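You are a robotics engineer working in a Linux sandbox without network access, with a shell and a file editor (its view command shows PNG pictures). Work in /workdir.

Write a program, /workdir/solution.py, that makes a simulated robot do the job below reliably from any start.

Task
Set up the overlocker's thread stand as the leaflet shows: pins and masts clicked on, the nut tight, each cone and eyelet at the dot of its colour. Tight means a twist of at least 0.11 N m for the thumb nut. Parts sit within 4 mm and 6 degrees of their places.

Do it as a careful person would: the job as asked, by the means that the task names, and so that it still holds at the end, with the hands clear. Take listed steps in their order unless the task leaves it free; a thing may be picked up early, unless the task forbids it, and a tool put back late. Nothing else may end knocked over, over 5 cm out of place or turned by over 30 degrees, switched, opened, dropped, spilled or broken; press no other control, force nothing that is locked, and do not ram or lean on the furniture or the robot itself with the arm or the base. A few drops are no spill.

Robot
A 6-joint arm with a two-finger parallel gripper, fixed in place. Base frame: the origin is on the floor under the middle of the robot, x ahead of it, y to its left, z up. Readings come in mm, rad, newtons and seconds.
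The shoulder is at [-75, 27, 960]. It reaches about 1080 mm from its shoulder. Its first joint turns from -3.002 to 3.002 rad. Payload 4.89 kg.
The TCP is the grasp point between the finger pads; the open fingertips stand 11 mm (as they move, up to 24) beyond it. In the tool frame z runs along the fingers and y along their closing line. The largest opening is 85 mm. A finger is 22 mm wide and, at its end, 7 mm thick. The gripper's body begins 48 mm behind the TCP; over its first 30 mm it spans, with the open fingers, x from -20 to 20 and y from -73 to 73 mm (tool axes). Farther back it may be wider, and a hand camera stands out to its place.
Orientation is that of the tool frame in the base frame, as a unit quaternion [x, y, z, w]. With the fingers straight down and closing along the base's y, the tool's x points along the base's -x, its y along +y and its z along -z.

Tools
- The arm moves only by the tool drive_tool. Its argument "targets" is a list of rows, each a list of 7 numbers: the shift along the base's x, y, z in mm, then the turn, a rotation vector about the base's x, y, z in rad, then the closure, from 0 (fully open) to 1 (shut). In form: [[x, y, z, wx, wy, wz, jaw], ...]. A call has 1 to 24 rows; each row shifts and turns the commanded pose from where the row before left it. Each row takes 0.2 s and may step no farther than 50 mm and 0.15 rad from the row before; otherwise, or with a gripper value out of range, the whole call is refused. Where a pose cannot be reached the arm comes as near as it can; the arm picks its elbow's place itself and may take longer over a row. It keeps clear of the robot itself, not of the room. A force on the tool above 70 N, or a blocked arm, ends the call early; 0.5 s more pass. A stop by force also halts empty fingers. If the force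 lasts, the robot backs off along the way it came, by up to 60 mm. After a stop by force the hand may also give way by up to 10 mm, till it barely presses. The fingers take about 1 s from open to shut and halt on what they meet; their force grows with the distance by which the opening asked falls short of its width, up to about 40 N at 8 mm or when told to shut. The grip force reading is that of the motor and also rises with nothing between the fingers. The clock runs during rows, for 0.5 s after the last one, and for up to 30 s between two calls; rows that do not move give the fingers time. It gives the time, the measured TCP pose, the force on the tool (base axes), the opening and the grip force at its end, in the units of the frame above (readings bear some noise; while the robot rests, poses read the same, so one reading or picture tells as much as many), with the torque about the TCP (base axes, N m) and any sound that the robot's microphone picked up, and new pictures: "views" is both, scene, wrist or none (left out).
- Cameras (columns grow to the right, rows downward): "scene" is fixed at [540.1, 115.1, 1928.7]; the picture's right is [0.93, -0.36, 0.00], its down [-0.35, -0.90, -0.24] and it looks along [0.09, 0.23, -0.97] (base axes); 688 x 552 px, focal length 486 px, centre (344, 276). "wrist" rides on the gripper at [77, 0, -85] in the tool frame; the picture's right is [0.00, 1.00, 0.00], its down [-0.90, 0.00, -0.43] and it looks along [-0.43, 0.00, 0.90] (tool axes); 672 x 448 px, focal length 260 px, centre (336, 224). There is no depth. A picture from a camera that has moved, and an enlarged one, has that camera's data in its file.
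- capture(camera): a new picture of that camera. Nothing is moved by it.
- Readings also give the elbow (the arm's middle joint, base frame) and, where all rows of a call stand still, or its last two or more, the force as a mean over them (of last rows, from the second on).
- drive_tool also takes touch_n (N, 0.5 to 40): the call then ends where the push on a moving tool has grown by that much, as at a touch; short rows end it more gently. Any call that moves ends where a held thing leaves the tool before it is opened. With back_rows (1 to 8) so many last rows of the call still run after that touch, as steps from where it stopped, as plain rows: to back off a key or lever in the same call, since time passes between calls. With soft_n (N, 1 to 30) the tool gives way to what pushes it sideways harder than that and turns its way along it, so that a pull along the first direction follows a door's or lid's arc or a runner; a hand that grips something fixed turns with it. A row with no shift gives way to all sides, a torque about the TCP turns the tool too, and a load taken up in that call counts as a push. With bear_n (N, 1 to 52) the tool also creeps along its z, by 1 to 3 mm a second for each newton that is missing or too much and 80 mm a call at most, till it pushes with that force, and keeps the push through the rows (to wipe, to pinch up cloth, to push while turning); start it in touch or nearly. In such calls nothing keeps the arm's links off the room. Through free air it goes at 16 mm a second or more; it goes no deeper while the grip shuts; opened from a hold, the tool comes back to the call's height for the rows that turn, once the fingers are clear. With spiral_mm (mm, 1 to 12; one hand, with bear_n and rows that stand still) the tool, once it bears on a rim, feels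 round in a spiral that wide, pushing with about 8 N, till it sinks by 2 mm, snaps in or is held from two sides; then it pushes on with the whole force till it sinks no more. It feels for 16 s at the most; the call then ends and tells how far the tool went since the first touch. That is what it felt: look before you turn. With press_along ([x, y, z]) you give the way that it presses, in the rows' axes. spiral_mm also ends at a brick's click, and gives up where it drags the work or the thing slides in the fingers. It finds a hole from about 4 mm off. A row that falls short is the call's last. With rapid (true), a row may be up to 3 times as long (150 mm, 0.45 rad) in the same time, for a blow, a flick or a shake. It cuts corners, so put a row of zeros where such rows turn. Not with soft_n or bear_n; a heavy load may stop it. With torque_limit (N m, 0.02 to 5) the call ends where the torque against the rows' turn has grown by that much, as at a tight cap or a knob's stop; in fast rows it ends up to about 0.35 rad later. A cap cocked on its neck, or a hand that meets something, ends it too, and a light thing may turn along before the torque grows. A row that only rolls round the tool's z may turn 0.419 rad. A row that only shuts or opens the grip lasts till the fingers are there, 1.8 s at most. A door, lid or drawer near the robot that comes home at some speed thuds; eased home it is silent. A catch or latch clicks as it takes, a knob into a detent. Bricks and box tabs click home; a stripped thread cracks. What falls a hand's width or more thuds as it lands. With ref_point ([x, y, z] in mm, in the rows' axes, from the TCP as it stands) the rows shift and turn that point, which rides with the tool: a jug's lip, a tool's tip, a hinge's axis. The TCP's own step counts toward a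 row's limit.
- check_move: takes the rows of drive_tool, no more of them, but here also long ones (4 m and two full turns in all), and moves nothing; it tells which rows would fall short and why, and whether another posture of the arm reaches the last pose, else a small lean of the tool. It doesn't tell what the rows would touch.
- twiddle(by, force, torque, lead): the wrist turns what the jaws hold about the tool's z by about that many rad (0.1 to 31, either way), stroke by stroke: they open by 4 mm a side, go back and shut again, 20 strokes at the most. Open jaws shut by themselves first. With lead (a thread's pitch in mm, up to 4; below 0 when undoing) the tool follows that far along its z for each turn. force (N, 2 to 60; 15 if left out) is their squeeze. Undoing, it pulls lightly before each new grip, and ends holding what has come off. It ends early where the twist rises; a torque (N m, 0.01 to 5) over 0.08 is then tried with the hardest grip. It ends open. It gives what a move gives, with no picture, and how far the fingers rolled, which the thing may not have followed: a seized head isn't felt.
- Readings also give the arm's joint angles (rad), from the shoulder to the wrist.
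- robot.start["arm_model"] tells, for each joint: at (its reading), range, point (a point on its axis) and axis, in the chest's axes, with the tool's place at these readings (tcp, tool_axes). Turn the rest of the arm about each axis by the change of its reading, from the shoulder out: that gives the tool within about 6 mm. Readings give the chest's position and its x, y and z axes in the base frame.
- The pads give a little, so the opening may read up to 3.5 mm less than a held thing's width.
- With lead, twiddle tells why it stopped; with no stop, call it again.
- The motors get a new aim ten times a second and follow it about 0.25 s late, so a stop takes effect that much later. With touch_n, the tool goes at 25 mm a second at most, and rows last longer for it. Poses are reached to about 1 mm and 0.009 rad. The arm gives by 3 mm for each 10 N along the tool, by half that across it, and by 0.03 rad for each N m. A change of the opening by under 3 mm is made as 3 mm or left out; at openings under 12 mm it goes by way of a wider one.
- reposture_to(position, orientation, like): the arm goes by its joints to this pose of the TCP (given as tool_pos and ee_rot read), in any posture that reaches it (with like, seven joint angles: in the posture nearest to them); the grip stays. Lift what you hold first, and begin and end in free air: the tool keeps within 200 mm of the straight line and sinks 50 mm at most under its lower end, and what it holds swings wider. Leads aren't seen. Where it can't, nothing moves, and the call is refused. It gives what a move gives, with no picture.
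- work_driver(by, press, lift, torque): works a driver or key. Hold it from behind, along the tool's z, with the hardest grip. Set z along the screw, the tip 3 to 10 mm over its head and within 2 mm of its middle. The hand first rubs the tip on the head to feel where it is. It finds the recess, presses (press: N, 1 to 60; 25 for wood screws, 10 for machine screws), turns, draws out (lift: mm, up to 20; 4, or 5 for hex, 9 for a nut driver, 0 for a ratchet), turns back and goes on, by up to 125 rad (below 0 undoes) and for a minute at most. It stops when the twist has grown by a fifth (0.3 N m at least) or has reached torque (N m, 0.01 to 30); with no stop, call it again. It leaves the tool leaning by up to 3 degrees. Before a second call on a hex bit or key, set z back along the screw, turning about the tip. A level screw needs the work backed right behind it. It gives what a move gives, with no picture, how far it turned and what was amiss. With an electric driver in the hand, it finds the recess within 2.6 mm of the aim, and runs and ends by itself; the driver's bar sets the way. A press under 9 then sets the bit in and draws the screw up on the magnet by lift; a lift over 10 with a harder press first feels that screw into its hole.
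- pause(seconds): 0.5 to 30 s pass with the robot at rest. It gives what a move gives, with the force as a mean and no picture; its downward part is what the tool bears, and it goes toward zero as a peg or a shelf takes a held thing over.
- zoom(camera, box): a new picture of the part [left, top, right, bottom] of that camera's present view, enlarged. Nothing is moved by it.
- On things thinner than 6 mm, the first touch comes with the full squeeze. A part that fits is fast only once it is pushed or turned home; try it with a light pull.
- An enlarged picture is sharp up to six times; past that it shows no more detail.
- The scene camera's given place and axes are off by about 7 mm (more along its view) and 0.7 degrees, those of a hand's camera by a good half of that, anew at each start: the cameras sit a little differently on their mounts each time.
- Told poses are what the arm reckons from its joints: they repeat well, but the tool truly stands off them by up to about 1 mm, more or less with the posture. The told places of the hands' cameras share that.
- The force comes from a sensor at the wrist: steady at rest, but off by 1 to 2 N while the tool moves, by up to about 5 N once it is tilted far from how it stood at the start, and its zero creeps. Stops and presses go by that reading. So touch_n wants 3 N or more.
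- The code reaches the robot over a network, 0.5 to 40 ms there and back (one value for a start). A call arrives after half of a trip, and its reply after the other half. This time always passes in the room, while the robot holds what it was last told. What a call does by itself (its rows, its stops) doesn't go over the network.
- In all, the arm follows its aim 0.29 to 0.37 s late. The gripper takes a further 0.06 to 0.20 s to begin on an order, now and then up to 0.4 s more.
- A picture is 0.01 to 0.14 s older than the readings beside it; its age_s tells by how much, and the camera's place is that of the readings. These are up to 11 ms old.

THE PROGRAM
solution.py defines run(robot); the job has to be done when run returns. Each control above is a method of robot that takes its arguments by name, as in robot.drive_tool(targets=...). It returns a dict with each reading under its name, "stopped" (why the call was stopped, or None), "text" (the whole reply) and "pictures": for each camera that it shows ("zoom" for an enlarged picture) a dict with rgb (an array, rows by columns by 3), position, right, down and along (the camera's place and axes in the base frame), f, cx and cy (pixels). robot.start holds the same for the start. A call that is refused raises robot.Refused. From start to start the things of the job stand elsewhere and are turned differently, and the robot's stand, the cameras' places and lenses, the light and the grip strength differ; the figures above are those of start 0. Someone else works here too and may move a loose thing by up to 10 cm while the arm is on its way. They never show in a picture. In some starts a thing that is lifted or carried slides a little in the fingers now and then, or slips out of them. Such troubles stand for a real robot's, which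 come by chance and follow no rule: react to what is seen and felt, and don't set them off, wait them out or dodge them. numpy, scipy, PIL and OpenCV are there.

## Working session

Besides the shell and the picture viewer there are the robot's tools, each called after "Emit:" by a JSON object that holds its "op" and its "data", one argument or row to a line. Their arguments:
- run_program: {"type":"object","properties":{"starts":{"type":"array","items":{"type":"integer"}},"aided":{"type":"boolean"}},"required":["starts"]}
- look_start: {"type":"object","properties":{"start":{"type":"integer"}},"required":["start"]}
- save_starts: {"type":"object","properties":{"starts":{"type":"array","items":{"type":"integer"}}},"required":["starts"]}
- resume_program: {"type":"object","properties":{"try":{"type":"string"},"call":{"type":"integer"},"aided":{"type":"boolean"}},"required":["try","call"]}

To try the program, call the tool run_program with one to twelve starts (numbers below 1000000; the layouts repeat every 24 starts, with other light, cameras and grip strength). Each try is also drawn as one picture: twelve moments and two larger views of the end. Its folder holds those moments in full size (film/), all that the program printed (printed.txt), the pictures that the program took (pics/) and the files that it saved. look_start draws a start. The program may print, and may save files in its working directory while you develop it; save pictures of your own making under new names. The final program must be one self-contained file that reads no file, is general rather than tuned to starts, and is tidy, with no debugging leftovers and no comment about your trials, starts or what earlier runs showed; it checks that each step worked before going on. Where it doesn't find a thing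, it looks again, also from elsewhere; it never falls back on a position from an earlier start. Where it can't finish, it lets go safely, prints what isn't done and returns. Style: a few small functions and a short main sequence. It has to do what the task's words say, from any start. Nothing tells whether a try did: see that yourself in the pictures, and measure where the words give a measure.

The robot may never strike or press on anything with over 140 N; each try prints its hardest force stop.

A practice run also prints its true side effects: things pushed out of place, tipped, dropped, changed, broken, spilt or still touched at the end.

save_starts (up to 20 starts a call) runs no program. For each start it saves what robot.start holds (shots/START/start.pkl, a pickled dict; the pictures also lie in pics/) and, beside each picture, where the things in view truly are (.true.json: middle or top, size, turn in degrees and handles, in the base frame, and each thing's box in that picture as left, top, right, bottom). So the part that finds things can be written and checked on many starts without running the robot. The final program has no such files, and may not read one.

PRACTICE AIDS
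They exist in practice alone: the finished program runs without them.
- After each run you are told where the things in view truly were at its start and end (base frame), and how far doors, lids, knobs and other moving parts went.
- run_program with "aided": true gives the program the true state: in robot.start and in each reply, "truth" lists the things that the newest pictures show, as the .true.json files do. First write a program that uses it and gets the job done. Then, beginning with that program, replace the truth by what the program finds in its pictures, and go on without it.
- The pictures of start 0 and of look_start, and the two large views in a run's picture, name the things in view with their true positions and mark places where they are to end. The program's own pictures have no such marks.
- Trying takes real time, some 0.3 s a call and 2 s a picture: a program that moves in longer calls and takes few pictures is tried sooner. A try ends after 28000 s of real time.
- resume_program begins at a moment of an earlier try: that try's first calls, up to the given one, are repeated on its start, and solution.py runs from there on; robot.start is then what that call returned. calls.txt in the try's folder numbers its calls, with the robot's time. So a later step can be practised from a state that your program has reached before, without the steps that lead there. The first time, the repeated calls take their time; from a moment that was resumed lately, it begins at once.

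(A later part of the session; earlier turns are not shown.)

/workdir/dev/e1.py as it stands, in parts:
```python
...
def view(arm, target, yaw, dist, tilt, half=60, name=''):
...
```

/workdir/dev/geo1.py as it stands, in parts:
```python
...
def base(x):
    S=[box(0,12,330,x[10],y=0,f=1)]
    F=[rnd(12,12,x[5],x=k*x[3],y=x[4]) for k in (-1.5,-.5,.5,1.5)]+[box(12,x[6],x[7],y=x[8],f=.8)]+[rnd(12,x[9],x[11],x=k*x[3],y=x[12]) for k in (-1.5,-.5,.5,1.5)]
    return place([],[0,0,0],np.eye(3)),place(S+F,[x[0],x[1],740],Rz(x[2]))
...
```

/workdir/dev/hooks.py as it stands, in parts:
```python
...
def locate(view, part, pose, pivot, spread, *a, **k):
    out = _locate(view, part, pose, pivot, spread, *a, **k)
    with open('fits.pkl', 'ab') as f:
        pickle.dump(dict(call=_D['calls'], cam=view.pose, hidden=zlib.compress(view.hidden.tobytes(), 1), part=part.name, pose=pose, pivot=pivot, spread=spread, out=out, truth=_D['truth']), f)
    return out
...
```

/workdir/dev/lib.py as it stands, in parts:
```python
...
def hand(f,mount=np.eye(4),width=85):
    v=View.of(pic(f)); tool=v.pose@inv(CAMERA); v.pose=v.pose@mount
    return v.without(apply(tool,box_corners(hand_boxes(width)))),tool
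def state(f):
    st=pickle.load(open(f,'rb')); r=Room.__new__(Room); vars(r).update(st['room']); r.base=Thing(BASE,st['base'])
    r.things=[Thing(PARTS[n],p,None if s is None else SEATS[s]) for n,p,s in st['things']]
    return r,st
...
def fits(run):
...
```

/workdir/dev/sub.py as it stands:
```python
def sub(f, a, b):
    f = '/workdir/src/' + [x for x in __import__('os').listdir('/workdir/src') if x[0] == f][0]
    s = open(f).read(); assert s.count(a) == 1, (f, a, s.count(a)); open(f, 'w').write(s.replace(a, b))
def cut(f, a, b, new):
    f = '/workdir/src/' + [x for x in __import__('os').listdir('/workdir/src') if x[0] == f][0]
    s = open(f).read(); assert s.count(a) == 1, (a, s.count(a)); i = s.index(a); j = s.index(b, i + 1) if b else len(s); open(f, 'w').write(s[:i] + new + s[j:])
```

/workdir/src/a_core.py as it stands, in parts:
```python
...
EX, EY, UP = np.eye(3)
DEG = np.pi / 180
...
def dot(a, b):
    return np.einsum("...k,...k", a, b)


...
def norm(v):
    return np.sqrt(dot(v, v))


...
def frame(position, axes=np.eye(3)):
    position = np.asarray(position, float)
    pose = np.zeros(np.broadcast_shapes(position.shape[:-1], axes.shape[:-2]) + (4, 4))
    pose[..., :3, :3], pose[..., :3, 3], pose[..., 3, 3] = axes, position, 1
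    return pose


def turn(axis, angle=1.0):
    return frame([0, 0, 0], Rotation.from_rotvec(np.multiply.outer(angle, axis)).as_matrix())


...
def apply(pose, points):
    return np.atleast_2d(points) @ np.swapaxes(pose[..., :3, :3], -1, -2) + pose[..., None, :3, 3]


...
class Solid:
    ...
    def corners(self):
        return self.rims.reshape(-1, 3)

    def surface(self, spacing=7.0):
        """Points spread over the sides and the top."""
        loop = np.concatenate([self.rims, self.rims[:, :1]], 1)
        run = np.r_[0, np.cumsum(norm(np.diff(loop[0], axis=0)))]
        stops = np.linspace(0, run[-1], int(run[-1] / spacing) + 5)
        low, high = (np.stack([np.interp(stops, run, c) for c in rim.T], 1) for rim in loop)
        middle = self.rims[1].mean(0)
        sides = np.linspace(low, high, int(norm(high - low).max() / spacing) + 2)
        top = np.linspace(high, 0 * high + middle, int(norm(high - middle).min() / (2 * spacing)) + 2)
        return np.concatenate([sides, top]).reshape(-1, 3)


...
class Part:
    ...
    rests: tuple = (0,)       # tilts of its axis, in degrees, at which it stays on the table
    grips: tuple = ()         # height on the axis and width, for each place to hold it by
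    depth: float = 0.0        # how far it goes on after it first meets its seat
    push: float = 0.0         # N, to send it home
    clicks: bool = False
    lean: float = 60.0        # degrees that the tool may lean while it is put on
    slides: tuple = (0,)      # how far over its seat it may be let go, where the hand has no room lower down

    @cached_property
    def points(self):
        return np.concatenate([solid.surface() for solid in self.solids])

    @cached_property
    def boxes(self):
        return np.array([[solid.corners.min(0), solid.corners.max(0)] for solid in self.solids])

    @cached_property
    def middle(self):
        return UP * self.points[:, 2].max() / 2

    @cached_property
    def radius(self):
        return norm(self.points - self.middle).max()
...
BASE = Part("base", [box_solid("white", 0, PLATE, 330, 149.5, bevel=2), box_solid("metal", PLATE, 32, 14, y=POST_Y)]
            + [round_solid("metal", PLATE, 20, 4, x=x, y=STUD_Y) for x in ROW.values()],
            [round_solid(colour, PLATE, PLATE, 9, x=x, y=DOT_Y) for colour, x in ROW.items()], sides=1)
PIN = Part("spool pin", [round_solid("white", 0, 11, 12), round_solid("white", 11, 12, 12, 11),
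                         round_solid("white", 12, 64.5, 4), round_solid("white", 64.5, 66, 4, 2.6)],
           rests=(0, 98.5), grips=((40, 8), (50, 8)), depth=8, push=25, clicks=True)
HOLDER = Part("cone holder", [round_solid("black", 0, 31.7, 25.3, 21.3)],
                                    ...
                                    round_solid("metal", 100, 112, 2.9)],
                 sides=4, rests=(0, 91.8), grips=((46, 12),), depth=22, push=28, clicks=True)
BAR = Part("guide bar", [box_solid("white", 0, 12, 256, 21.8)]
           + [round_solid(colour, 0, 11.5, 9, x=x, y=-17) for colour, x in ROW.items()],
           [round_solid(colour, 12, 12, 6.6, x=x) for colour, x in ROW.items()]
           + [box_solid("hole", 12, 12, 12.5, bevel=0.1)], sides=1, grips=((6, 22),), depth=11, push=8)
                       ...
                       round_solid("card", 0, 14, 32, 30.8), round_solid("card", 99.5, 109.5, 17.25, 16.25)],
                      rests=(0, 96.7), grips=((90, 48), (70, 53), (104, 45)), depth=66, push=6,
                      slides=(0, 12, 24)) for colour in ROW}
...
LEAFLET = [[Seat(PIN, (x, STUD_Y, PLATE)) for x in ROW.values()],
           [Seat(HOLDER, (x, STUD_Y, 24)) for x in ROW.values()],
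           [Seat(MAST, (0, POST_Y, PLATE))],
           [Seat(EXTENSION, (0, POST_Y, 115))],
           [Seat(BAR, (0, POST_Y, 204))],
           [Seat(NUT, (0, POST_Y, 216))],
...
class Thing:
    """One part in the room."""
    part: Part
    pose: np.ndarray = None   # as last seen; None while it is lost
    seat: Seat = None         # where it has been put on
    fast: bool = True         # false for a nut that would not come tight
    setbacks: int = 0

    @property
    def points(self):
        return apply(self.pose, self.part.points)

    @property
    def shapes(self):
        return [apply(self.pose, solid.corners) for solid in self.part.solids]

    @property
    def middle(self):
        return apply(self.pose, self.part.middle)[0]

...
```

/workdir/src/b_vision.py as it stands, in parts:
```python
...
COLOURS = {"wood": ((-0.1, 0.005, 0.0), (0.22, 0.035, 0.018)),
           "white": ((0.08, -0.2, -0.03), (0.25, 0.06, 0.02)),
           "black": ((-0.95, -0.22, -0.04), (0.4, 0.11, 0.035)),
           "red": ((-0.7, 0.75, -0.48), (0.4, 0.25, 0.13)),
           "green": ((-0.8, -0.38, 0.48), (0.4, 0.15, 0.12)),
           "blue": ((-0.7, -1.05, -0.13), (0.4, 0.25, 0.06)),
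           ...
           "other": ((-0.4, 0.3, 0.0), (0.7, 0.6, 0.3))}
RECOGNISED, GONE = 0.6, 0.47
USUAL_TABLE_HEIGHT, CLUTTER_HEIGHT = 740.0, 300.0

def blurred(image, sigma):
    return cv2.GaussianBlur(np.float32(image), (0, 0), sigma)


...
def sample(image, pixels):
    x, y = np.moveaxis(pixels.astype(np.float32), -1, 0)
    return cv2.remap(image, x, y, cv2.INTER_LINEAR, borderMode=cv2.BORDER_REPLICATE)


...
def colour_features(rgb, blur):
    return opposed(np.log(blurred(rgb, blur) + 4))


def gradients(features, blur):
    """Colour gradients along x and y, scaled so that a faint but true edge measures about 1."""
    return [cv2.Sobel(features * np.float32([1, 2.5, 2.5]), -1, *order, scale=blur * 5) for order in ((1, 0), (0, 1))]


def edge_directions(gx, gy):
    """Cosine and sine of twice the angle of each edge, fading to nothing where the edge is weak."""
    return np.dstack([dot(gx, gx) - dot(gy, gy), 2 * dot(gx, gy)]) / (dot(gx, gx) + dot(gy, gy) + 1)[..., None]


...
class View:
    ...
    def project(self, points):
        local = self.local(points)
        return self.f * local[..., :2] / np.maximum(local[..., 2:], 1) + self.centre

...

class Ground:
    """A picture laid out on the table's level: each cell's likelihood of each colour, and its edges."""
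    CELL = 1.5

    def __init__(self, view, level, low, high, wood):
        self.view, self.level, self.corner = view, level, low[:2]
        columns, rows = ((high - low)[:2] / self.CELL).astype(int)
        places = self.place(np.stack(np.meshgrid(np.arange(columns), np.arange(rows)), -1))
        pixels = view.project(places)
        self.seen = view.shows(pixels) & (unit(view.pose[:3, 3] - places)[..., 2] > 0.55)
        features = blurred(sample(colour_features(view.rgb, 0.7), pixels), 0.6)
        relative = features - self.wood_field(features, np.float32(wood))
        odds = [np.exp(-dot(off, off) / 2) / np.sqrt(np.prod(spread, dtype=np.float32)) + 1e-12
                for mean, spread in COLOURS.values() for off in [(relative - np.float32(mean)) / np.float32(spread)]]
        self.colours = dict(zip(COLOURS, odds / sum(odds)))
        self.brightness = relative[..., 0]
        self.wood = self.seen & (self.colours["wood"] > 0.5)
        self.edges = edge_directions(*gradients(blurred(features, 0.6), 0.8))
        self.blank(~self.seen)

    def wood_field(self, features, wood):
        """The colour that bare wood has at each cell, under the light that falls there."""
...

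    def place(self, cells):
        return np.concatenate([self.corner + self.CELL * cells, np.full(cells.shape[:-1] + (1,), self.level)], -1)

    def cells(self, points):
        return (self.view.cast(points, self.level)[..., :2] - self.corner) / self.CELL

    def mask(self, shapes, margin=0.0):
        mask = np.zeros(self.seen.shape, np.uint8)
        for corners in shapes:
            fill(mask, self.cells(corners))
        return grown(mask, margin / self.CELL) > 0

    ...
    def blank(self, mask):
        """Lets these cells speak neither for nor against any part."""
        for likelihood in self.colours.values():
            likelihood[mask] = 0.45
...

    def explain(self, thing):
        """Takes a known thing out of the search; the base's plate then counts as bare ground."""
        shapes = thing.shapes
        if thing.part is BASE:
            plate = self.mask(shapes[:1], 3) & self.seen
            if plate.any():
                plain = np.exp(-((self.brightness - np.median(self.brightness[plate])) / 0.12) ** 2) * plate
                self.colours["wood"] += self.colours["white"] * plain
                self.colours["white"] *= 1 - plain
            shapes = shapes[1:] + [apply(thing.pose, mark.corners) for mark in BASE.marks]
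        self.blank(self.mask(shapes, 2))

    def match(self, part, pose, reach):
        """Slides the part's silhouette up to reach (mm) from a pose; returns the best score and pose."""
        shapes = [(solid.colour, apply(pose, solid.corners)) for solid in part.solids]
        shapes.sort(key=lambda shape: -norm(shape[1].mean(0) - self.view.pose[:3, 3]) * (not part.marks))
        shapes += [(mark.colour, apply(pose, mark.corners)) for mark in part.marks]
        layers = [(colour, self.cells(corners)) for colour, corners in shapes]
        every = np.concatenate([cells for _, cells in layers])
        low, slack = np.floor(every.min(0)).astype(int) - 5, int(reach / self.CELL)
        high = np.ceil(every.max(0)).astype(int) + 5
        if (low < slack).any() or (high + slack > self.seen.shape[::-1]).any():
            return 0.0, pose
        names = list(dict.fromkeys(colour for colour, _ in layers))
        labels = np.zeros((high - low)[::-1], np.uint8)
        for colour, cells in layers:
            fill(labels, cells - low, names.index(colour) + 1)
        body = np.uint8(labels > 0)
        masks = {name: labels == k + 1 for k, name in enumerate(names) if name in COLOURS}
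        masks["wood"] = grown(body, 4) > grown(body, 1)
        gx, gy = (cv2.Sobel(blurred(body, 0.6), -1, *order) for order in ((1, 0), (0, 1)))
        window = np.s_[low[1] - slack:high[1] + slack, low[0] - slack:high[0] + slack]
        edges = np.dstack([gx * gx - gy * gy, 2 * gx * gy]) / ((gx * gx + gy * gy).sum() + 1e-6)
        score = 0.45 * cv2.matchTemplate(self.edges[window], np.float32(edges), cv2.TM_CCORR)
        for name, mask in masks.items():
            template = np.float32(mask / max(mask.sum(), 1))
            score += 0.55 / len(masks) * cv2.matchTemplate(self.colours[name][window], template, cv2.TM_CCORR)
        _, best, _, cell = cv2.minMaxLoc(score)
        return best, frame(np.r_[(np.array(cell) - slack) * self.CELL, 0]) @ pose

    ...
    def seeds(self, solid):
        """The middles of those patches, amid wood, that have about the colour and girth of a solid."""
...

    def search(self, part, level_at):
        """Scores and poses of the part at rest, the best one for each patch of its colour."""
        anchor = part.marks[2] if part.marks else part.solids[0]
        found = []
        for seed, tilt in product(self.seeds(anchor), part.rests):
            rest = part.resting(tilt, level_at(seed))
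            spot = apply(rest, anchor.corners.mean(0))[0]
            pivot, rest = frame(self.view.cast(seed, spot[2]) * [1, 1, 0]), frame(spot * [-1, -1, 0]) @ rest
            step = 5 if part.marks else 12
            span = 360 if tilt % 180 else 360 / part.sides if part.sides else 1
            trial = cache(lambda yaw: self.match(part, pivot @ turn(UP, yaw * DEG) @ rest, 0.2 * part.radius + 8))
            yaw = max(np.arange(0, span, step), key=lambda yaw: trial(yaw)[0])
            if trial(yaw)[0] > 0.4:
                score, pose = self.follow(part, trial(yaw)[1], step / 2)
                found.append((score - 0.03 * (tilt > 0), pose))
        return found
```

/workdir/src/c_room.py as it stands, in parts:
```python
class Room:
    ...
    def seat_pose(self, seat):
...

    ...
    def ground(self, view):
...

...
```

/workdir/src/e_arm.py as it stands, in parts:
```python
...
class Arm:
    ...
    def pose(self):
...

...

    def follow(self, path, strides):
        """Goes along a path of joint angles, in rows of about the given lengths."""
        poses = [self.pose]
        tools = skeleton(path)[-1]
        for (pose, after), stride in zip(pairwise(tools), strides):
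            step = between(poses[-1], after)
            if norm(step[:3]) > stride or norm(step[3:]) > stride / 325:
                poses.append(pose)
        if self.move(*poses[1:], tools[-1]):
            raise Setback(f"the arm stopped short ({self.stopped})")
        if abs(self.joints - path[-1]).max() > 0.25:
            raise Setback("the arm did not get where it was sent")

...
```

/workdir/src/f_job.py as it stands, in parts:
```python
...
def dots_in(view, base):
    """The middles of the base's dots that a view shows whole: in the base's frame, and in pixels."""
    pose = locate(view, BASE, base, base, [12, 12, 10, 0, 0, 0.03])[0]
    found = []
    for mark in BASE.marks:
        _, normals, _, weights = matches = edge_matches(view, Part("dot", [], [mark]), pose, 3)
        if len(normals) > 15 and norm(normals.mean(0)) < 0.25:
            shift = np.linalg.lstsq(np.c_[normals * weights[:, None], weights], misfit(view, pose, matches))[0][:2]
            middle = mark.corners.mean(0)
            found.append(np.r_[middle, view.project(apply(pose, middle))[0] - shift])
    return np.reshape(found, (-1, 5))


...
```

View /workdir/pics/m.png

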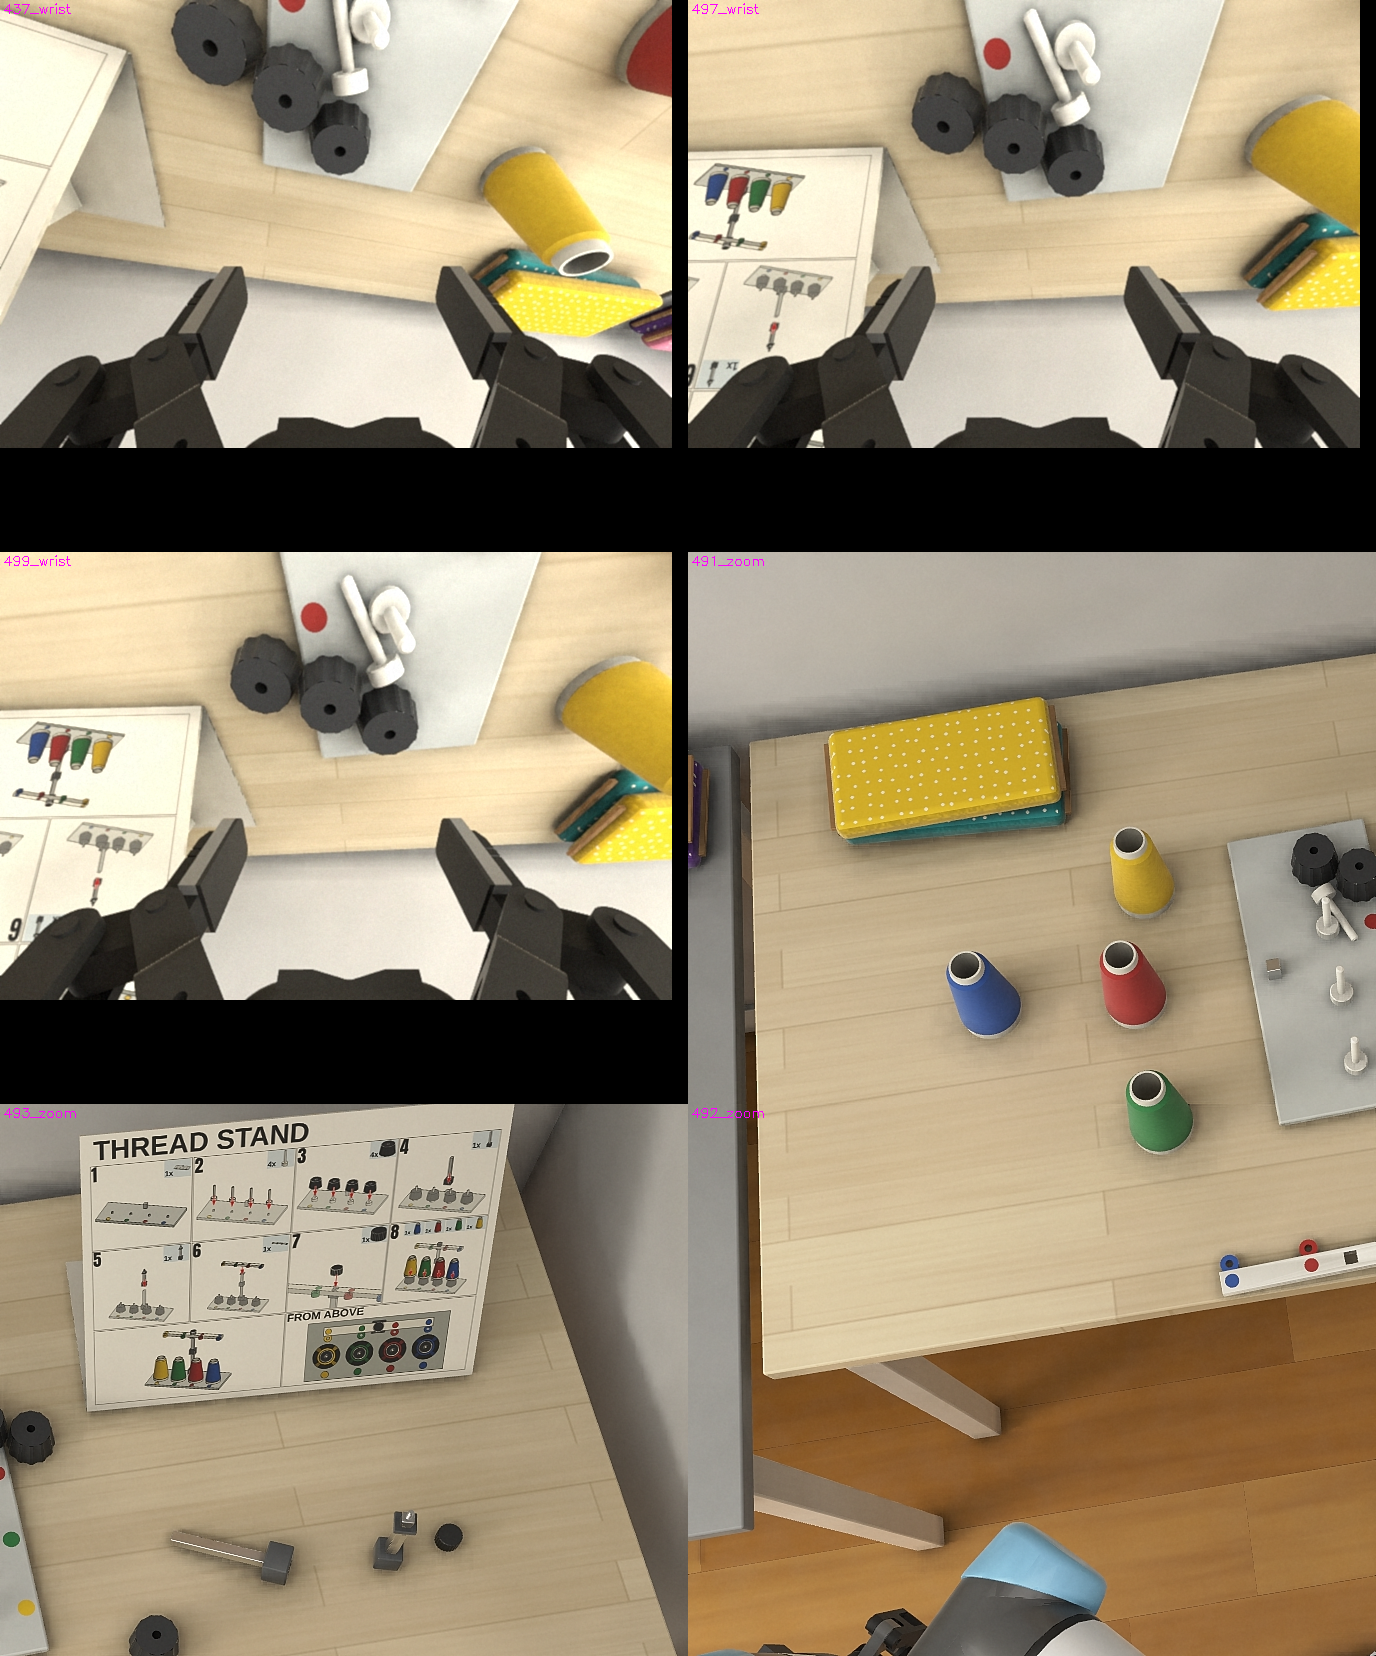

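```bash
cd /workdir && cat > dev/col3.py <<'E'
exec(open('/workdir/dev/lib.py').read())
for run in ['025_start1','025_start3','025_start6','025_start7','024_start7','023_start0']:
    F=[d for d in fits(run) if d['part'] is BASE and d['spread'][0]==5]
    sts=sorted(glob.glob(f'runs/{run}/state*.pkl'),key=lambda f:int(f.split('state')[-1][:-4]))
    n=0
    for d in F[1::2]:
        st=[f for f in sts if int(f.split('state')[-1][:-4])>=d['call']]
        if not st: continue
        r,_=state(st[0]); seated=[t for t in r.things if t.seat]
        if not seated or any(t.part is not PIN for t in seated): continue
        g=r.ground(d['view'])
        rel=[]
        places=g.place(np.stack(np.meshgrid(np.arange(g.seen.shape[1]),np.arange(g.seen.shape[0])),-1))
        f=blurred(sample(colour_features(g.view.rgb,.7),g.view.project(places)),.6); rel=f-g.wood_field(f,np.float32(r.wood))
        pins=g.mask([s for t in seated for s in t.shapes]); pin=cv2.erode(np.uint8(pins),np.ones((3,3)))>0
        plate=(cv2.erode(np.uint8(g.mask(r.base.shapes[:1])),np.ones((15,15)))>0)&~g.mask([s for t in seated for s in t.shapes]+r.base.shapes[1:]+[apply(r.base.pose,m.corners) for m in BASE.marks],4)&g.seen
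        if not (pin&g.seen).any() or not plate.any(): continue
        q=lambda m:' '.join(str(np.percentile(rel[m][:,k],[5,50,95])) for k in range(3))
        print(run,'plate',q(plate),'| pin',q(pin&g.seen)); n+=1
        if n==3: break
E
python3 dev/col3.py
```

```text
025_start3 plate [-0.97  0.13  0.17] [-0.3  -0.26 -0.22] [-0.06 -0.04 -0.03] | pin [-0.98  0.13  0.15] [-0.29 -0.27 -0.18] [-0.06 -0.05 -0.03]
```

```bash
cd /workdir && cat > dev/col3.py <<'E'
exec(open('/workdir/dev/lib.py').read())
for run in ['025_start1','025_start3','025_start6','025_start7','024_start7','024_start1']:
    sts=sorted(glob.glob(f'runs/{run}/state*.pkl'),key=lambda f:int(f.split('state')[-1][:-4]))
    r,st=state(sts[4]); n=0
    for f in sorted(glob.glob(f'runs/{run}/pics/*wrist.png'))[12:45]:
        v,tool=hand(f,st['mount'])
        if norm(v.pose[:2,3]-r.base.middle[:2])>250 or v.pose[2,3]<930: continue
        seated=[Thing(PIN,r.seat_pose(s)) for s in LEAFLET[0]]
        good=[t for t in seated if locate(v,PIN,t.pose,frame(t.middle),[3,3,0,0,0,0])[1]>.6]
        if not good: continue
        g=r.ground(v)
        places=g.place(np.stack(np.meshgrid(np.arange(g.seen.shape[1]),np.arange(g.seen.shape[0])),-1))
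        ft=blurred(sample(colour_features(g.view.rgb,.7),g.view.project(places)),.6); rel=ft-g.wood_field(ft,np.float32(r.wood))
        pins=g.mask([s for t in good for s in t.shapes]); pin=cv2.erode(np.uint8(pins),np.ones((3,3)))>0
        plate=(cv2.erode(np.uint8(g.mask(r.base.shapes[:1])),np.ones((15,15)))>0)&~g.mask([s for t in seated for s in t.shapes]+r.base.shapes[1:]+[apply(r.base.pose,m.corners) for m in BASE.marks],4)&g.seen
        if not (pin&g.seen).any() or not plate.any(): continue
        q=lambda m:' '.join(str(np.percentile(rel[m][:,k],[5,50,95])) for k in range(3))
        print(run,f[-13:-10],'plate',q(plate),'| pin',q(pin&g.seen)); n+=1
        if n==4: break
E
python3 dev/col3.py
```

```text
025_start1 073 plate [0.04 0.09 0.14] [-0.26 -0.24 -0.23] [-0.03 -0.03 -0.03] | pin [-0.11  0.15  0.26] [-0.23 -0.2  -0.19] [-0.03 -0.03 -0.02]
025_start1 116 plate [0.05 0.11 0.14] [-0.26 -0.24 -0.22] [-0.03 -0.03 -0.02] | pin [-0.1   0.19  0.31] [-0.22 -0.2  -0.18] [-0.03 -0.03 -0.03]
025_start1 155 plate [0.06 0.13 0.19] [-0.25 -0.24 -0.22] [-0.03 -0.03 -0.02] | pin [-0.24  0.13  0.3 ] [-0.22 -0.2  -0.18] [-0.03 -0.03 -0.02]
025_start1 209 plate [0.05 0.14 0.21] [-0.26 -0.24 -0.22] [-0.03 -0.03 -0.02] | pin [-0.35  0.02  0.29] [-0.22 -0.2  -0.17] [-0.03 -0.03 -0.02]
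025_start3 074 plate [0.09 0.15 0.18] [-0.26 -0.25 -0.24] [-0.04 -0.03 -0.03] | pin [-0.05  0.2   0.28] [-0.31 -0.23 -0.21] [-0.05 -0.03 -0.03]
025_start3 116 plate [0.09 0.15 0.22] [-0.25 -0.24 -0.2 ] [-0.05 -0.03 -0.03] | pin [0.07 0.25 0.29] [-0.32 -0.25 -0.19] [-0.06 -0.03 -0.03]
025_start3 192 plate [0.06 0.14 0.2 ] [-0.26 -0.24 -0.23] [-0.04 -0.03 -0.03] | pin [-0.05  0.2   0.27] [-0.3  -0.23 -0.19] [-0.05 -0.03 -0.02]
025_start3 261 plate [0.04 0.12 0.16] [-0.26 -0.25 -0.23] [-0.03 -0.03 -0.03] | pin [-0.01  0.19  0.31] [-0.3  -0.23 -0.19] [-0.05 -0.03 -0.03]
025_start6 071 plate [0.08 0.15 0.19] [-0.26 -0.25 -0.24] [-0.04 -0.03 -0.03] | pin [0.04 0.2  0.34] [-0.23 -0.21 -0.2 ] [-0.04 -0.03 -0.03]
025_start6 112 plate [0.07 0.14 0.18] [-0.27 -0.26 -0.23] [-0.04 -0.03 -0.02] | pin [-0.16  0.17  0.32] [-0.23 -0.21 -0.19] [-0.04 -0.03 -0.02]
025_start6 152 plate [0.04 0.13 0.19] [-0.27 -0.25 -0.24] [-0.04 -0.03 -0.03] | pin [-0.23  0.13  0.32] [-0.22 -0.21 -0.17] [-0.04 -0.03 -0.02]
025_start6 189 plate [0.03 0.14 0.22] [-0.27 -0.25 -0.24] [-0.04 -0.03 -0.03] | pin [-0.24  0.13  0.33] [-0.24 -0.21 -0.16] [-0.04 -0.03 -0.02]
025_start7 096 plate [0.09 0.14 0.2 ] [-0.28 -0.27 -0.24] [-0.04 -0.04 -0.03] | pin [-0.01  0.22  0.37] [-0.23 -0.21 -0.2 ] [-0.04 -0.03 -0.03]
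025_start7 137 plate [0.06 0.13 0.17] [-0.28 -0.27 -0.23] [-0.04 -0.03 -0.02] | pin [-0.16  0.12  0.33] [-0.22 -0.2  -0.17] [-0.03 -0.03 -0.02]
025_start7 191 plate [0.05 0.12 0.15] [-0.28 -0.26 -0.23] [-0.04 -0.03 -0.02] | pin [-0.29  0.06  0.32] [-0.22 -0.2  -0.16] [-0.03 -0.03 -0.02]
025_start7 245 plate [0.05 0.13 0.2 ] [-0.27 -0.26 -0.23] [-0.04 -0.03 -0.02] | pin [-0.42  0.04  0.32] [-0.23 -0.2  -0.16] [-0.04 -0.03 -0.01]
024_start7 077 plate [0.09 0.14 0.19] [-0.28 -0.27 -0.25] [-0.04 -0.04 -0.03] | pin [-0.03  0.21  0.38] [-0.23 -0.22 -0.2 ] [-0.04 -0.03 -0.03]
024_start7 120 plate [0.06 0.12 0.16] [-0.27 -0.26 -0.23] [-0.04 -0.03 -0.02] | pin [-0.19  0.12  0.33] [-0.22 -0.2  -0.17] [-0.03 -0.03 -0.02]
024_start7 195 plate [0.04 0.12 0.15] [-0.28 -0.26 -0.24] [-0.04 -0.03 -0.02] | pin [-0.3   0.07  0.31] [-0.22 -0.21 -0.16] [-0.03 -0.03 -0.02]
024_start7 218 plate [0.1  0.16 0.2 ] [-0.29 -0.28 -0.27] [-0.04 -0.03 -0.03] | pin [0.12 0.32 0.5 ] [-0.26 -0.23 -0.22] [-0.04 -0.03 -0.02]
024_start1 074 plate [0.03 0.08 0.14] [-0.26 -0.24 -0.23] [-0.03 -0.03 -0.03] | pin [-0.08  0.15  0.26] [-0.23 -0.2  -0.19] [-0.03 -0.03 -0.02]
024_start1 119 plate [0.05 0.11 0.14] [-0.26 -0.24 -0.22] [-0.03 -0.03 -0.02] | pin [-0.11  0.19  0.33] [-0.22 -0.2  -0.18] [-0.03 -0.03 -0.03]
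024_start1 161 plate [0.06 0.13 0.18] [-0.25 -0.24 -0.22] [-0.03 -0.03 -0.02] | pin [-0.22  0.12  0.3 ] [-0.22 -0.2  -0.18] [-0.03 -0.03 -0.02]
024_start1 218 plate [0.06 0.16 0.22] [-0.25 -0.24 -0.22] [-0.03 -0.03 -0.02] | pin [-0.32  0.04  0.29] [-0.22 -0.2  -0.17] [-0.03 -0.03 -0.02]
```

```bash
cd /workdir && python3 - <<'E'
exec(open('dev/sub.py').read())
# ---- core
sub('a',"int(norm(high - middle).min() / (2 * spacing)) + 2)","int(norm(high - middle).max() / (2 * spacing)) + 2)")
sub('a','''    @cached_property
    def radius(self):''','''    @cached_property
    def anchor(self):
        """The piece by whose colour it is spotted."""
        return self.marks[2] if self.marks else self.solids[0]

    @cached_property
    def radius(self):''')
sub('a',"grips=((40, 8), (50, 8)), depth=8","grips=((40, 8), (50, 8), (28, 8), (60, 8), (6, 24)), depth=8")
sub('a',"grips=((46, 12),), depth=22","grips=((46, 12), (64, 12), (12, 26)), depth=22")
sub('a',"grips=((90, 48), (70, 53), (104, 45))","grips=((90, 48), (70, 53), (104, 45), (45, 59))")
sub('a','''    setbacks: int = 0
''','''    setbacks: int = 0
    trace: np.ndarray = None  # where it was when it got lost

    def lose(self):
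        self.trace, self.pose, self.seat = self.middle, None, None
''')
# ---- vision
cut('b','''        relative = features - self.wood_field(''','''    def place(self, cells)''','''        self.tints = features - background(features, self.seen, wood, (0.35, 0.05, 0.03))
        odds = [np.exp(-dot(off, off) / 2) / np.sqrt(np.prod(spread, dtype=np.float32)) + 1e-12
                for mean, spread in COLOURS.values() for off in [(self.tints - np.float32(mean)) / np.float32(spread)]]
        self.colours = dict(zip(COLOURS, odds / sum(odds)))
        self.wood = self.seen & (self.colours["wood"] > 0.5)
        self.edges = edge_directions(*gradients(blurred(features, 0.6), 0.8))
        self.blank(~self.seen)

''')
sub('b','''class Ground:
''','''def background(features, seen, usual, tolerance):
    """The colour that a bare surface has at each cell, under the light that falls there."""
    coarse, seen = features[::8, ::8], seen[::8, ::8]
    alike = seen & (abs(coarse - usual)[..., 1:] < (0.09, 0.05)).all(-1)
    local = np.median(coarse[alike], 0) if alike.sum() > 20 else np.float32(usual)
    for _ in range(6):
        bare = (seen & (abs(coarse - local) < tolerance).all(-1))[..., None]
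        spread = blurred(np.dstack([coarse * bare, bare]), 4)
        local = (spread[..., :3] + 0.02 * local) / (spread[..., 3:] + 0.02)
    return cv2.resize(local, features.shape[1::-1])


class Ground:
''')
cut('b','''            plate = self.mask(shapes[:1], 3) & self.seen''','''            shapes = shapes[1:] +''','''            plate = self.mask(shapes[:1], 3) & self.seen
            off = (self.tints - background(self.tints, plate, PLATE_TINT, (0.15, 0.025, 0.02))) / (0.11, 0.035, 0.05)
            plain = np.exp(-dot(off, off) ** 2) * plate
            self.colours["wood"] += self.colours["white"] * plain
            self.colours["white"] *= 1 - plain
''')
sub('b','RECOGNISED, GONE = 0.6, 0.47\n','PLATE_TINT = (0.13, -0.25, -0.03)\nRECOGNISED, GONE = 0.6, 0.47\n')
cut('b','''    def match(self, part, pose, reach):''','''        layers = [''','''    def scores(self, part, pose, reach):
        """How well, up to 1, the part's silhouette fits for each shift of up to reach (mm) from a pose."""
        eye = self.view.pose[:3, 3]
        shapes = [(solid.colour, apply(pose, solid.corners)) for solid in part.solids]
        shapes.sort(key=lambda shape: -norm(shape[1].mean(0) - eye) * (not part.marks))
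        if (eye - pose[:3, 3]) @ pose[:3, 2] > 0:
            shapes += [(mark.colour, apply(pose, mark.corners)) for mark in part.marks]
''')
sub('b',"            return 0.0, pose\n","            return np.zeros((2 * slack + 1,) * 2, np.float32)\n")
cut('b','''        _, best, _, cell = cv2.minMaxLoc(score)''','''    def follow(''','''        return score

    def match(self, part, pose, reach):
        """The best of these scores and its pose."""
        scores = self.scores(part, pose, reach)
        _, best, _, cell = cv2.minMaxLoc(scores)
        return best, frame(np.r_[(np.array(cell) - len(scores) // 2) * self.CELL, 0]) @ pose

''')
sub('b','''        anchor = part.marks[2] if part.marks else part.solids[0]
        found = []
        for seed, tilt in product(self.seeds(anchor), part.rests):''','''        found = []
        for seed, tilt in product(self.seeds(part.anchor), part.rests):''')
sub('b',"spot = apply(rest, anchor.corners.mean(0))[0]","spot = apply(rest, part.anchor.corners.mean(0))[0]")
sub('b','''        return found

''','''        return found


def sightings(grounds, solid, places):
    """Those few of a grid of places at which several pictures show a patch of a solid's colour and girth."""
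    blur, votes = np.ptp(solid.corners[:, 0]) / 4 / Ground.CELL, 0
    for ground in grounds:
        patches = ground.colours[solid.colour] * ground.seen
        votes += sample(blurred(patches, blur) - blurred(patches, 3 * blur), ground.cells(places)) / len(grounds)
    for _ in range(4):
        best = np.unravel_index(votes.argmax(), votes.shape)
        if votes[best] < 0.1:
            break
        print(f"      sighting {solid.colour} {places[best]} {votes[best]:.2f}")  #DEV
        yield places[best]
        votes[norm(places - places[best]) < 45] = 0


def triangulate(grounds, part, pose, reach):
    """Shifts a part any way, by up to reach, to where several pictures bear it out best; returns score and pose."""
    middle, steps = apply(pose, part.middle), np.linspace(-reach, reach, 13)
    shifts, total = np.stack(np.meshgrid(steps, steps, steps), -1).reshape(1, -1, 3), 0
    for ground in grounds:
        scores = ground.scores(part, pose, 1.7 * reach)
        total += sample(scores, ground.cells(middle + shifts) - ground.cells(middle) + len(scores) // 2) / len(grounds)
    total -= np.maximum(grounds[0].level - apply(pose, part.points)[:, 2].min() - shifts[..., 2], 0) / 50
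    return total.max(), frame(shifts[0, total.argmax()]) @ pose


def fit_any_way(grounds, part, place):
    """The pose, however tilted, that several pictures show for a part with its anchor near a place."""
    def trial(angles, pivot, place, reach):
        pose = frame(place) @ turn(UP, angles[0] * DEG) @ turn(EY, angles[1] * DEG) @ frame(-pivot)
        return *triangulate(grounds, part, pose, reach), angles

    def climb(best):
        for step in (12, 6, 3, 1.5):
            while True:
                place = apply(best[1], part.middle)[0]
                tries = [trial(best[2] + step * np.array(way), part.middle, place, 2 + step / 2)
                         for way in product((-1, 0, 1), repeat=2)]
                best, before = max(tries, key=lambda t: t[0]), best
                if best[0] < before[0] + 0.002:
                    break
        return best

    headings, tilts = range(0, 360, 8 if part is BAR else 20), range(0, 360 if part is BAR else 181, 20)
    tries = [trial(np.array(angles), part.anchor.corners.mean(0), place, 0.2 * part.radius + 10)
             for angles in product(headings, tilts)]
    return max(map(climb, sorted(tries, key=lambda t: -t[0])[:4]), key=lambda t: t[0])[:2]

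''')
E
grep -n "brightness\|wood_field" src/*.py dev/tv.py
```

```text
src/b_vision.py:3:# Mean and spread of (brightness, red over blue, green over both), as logarithms and against the wood.
```

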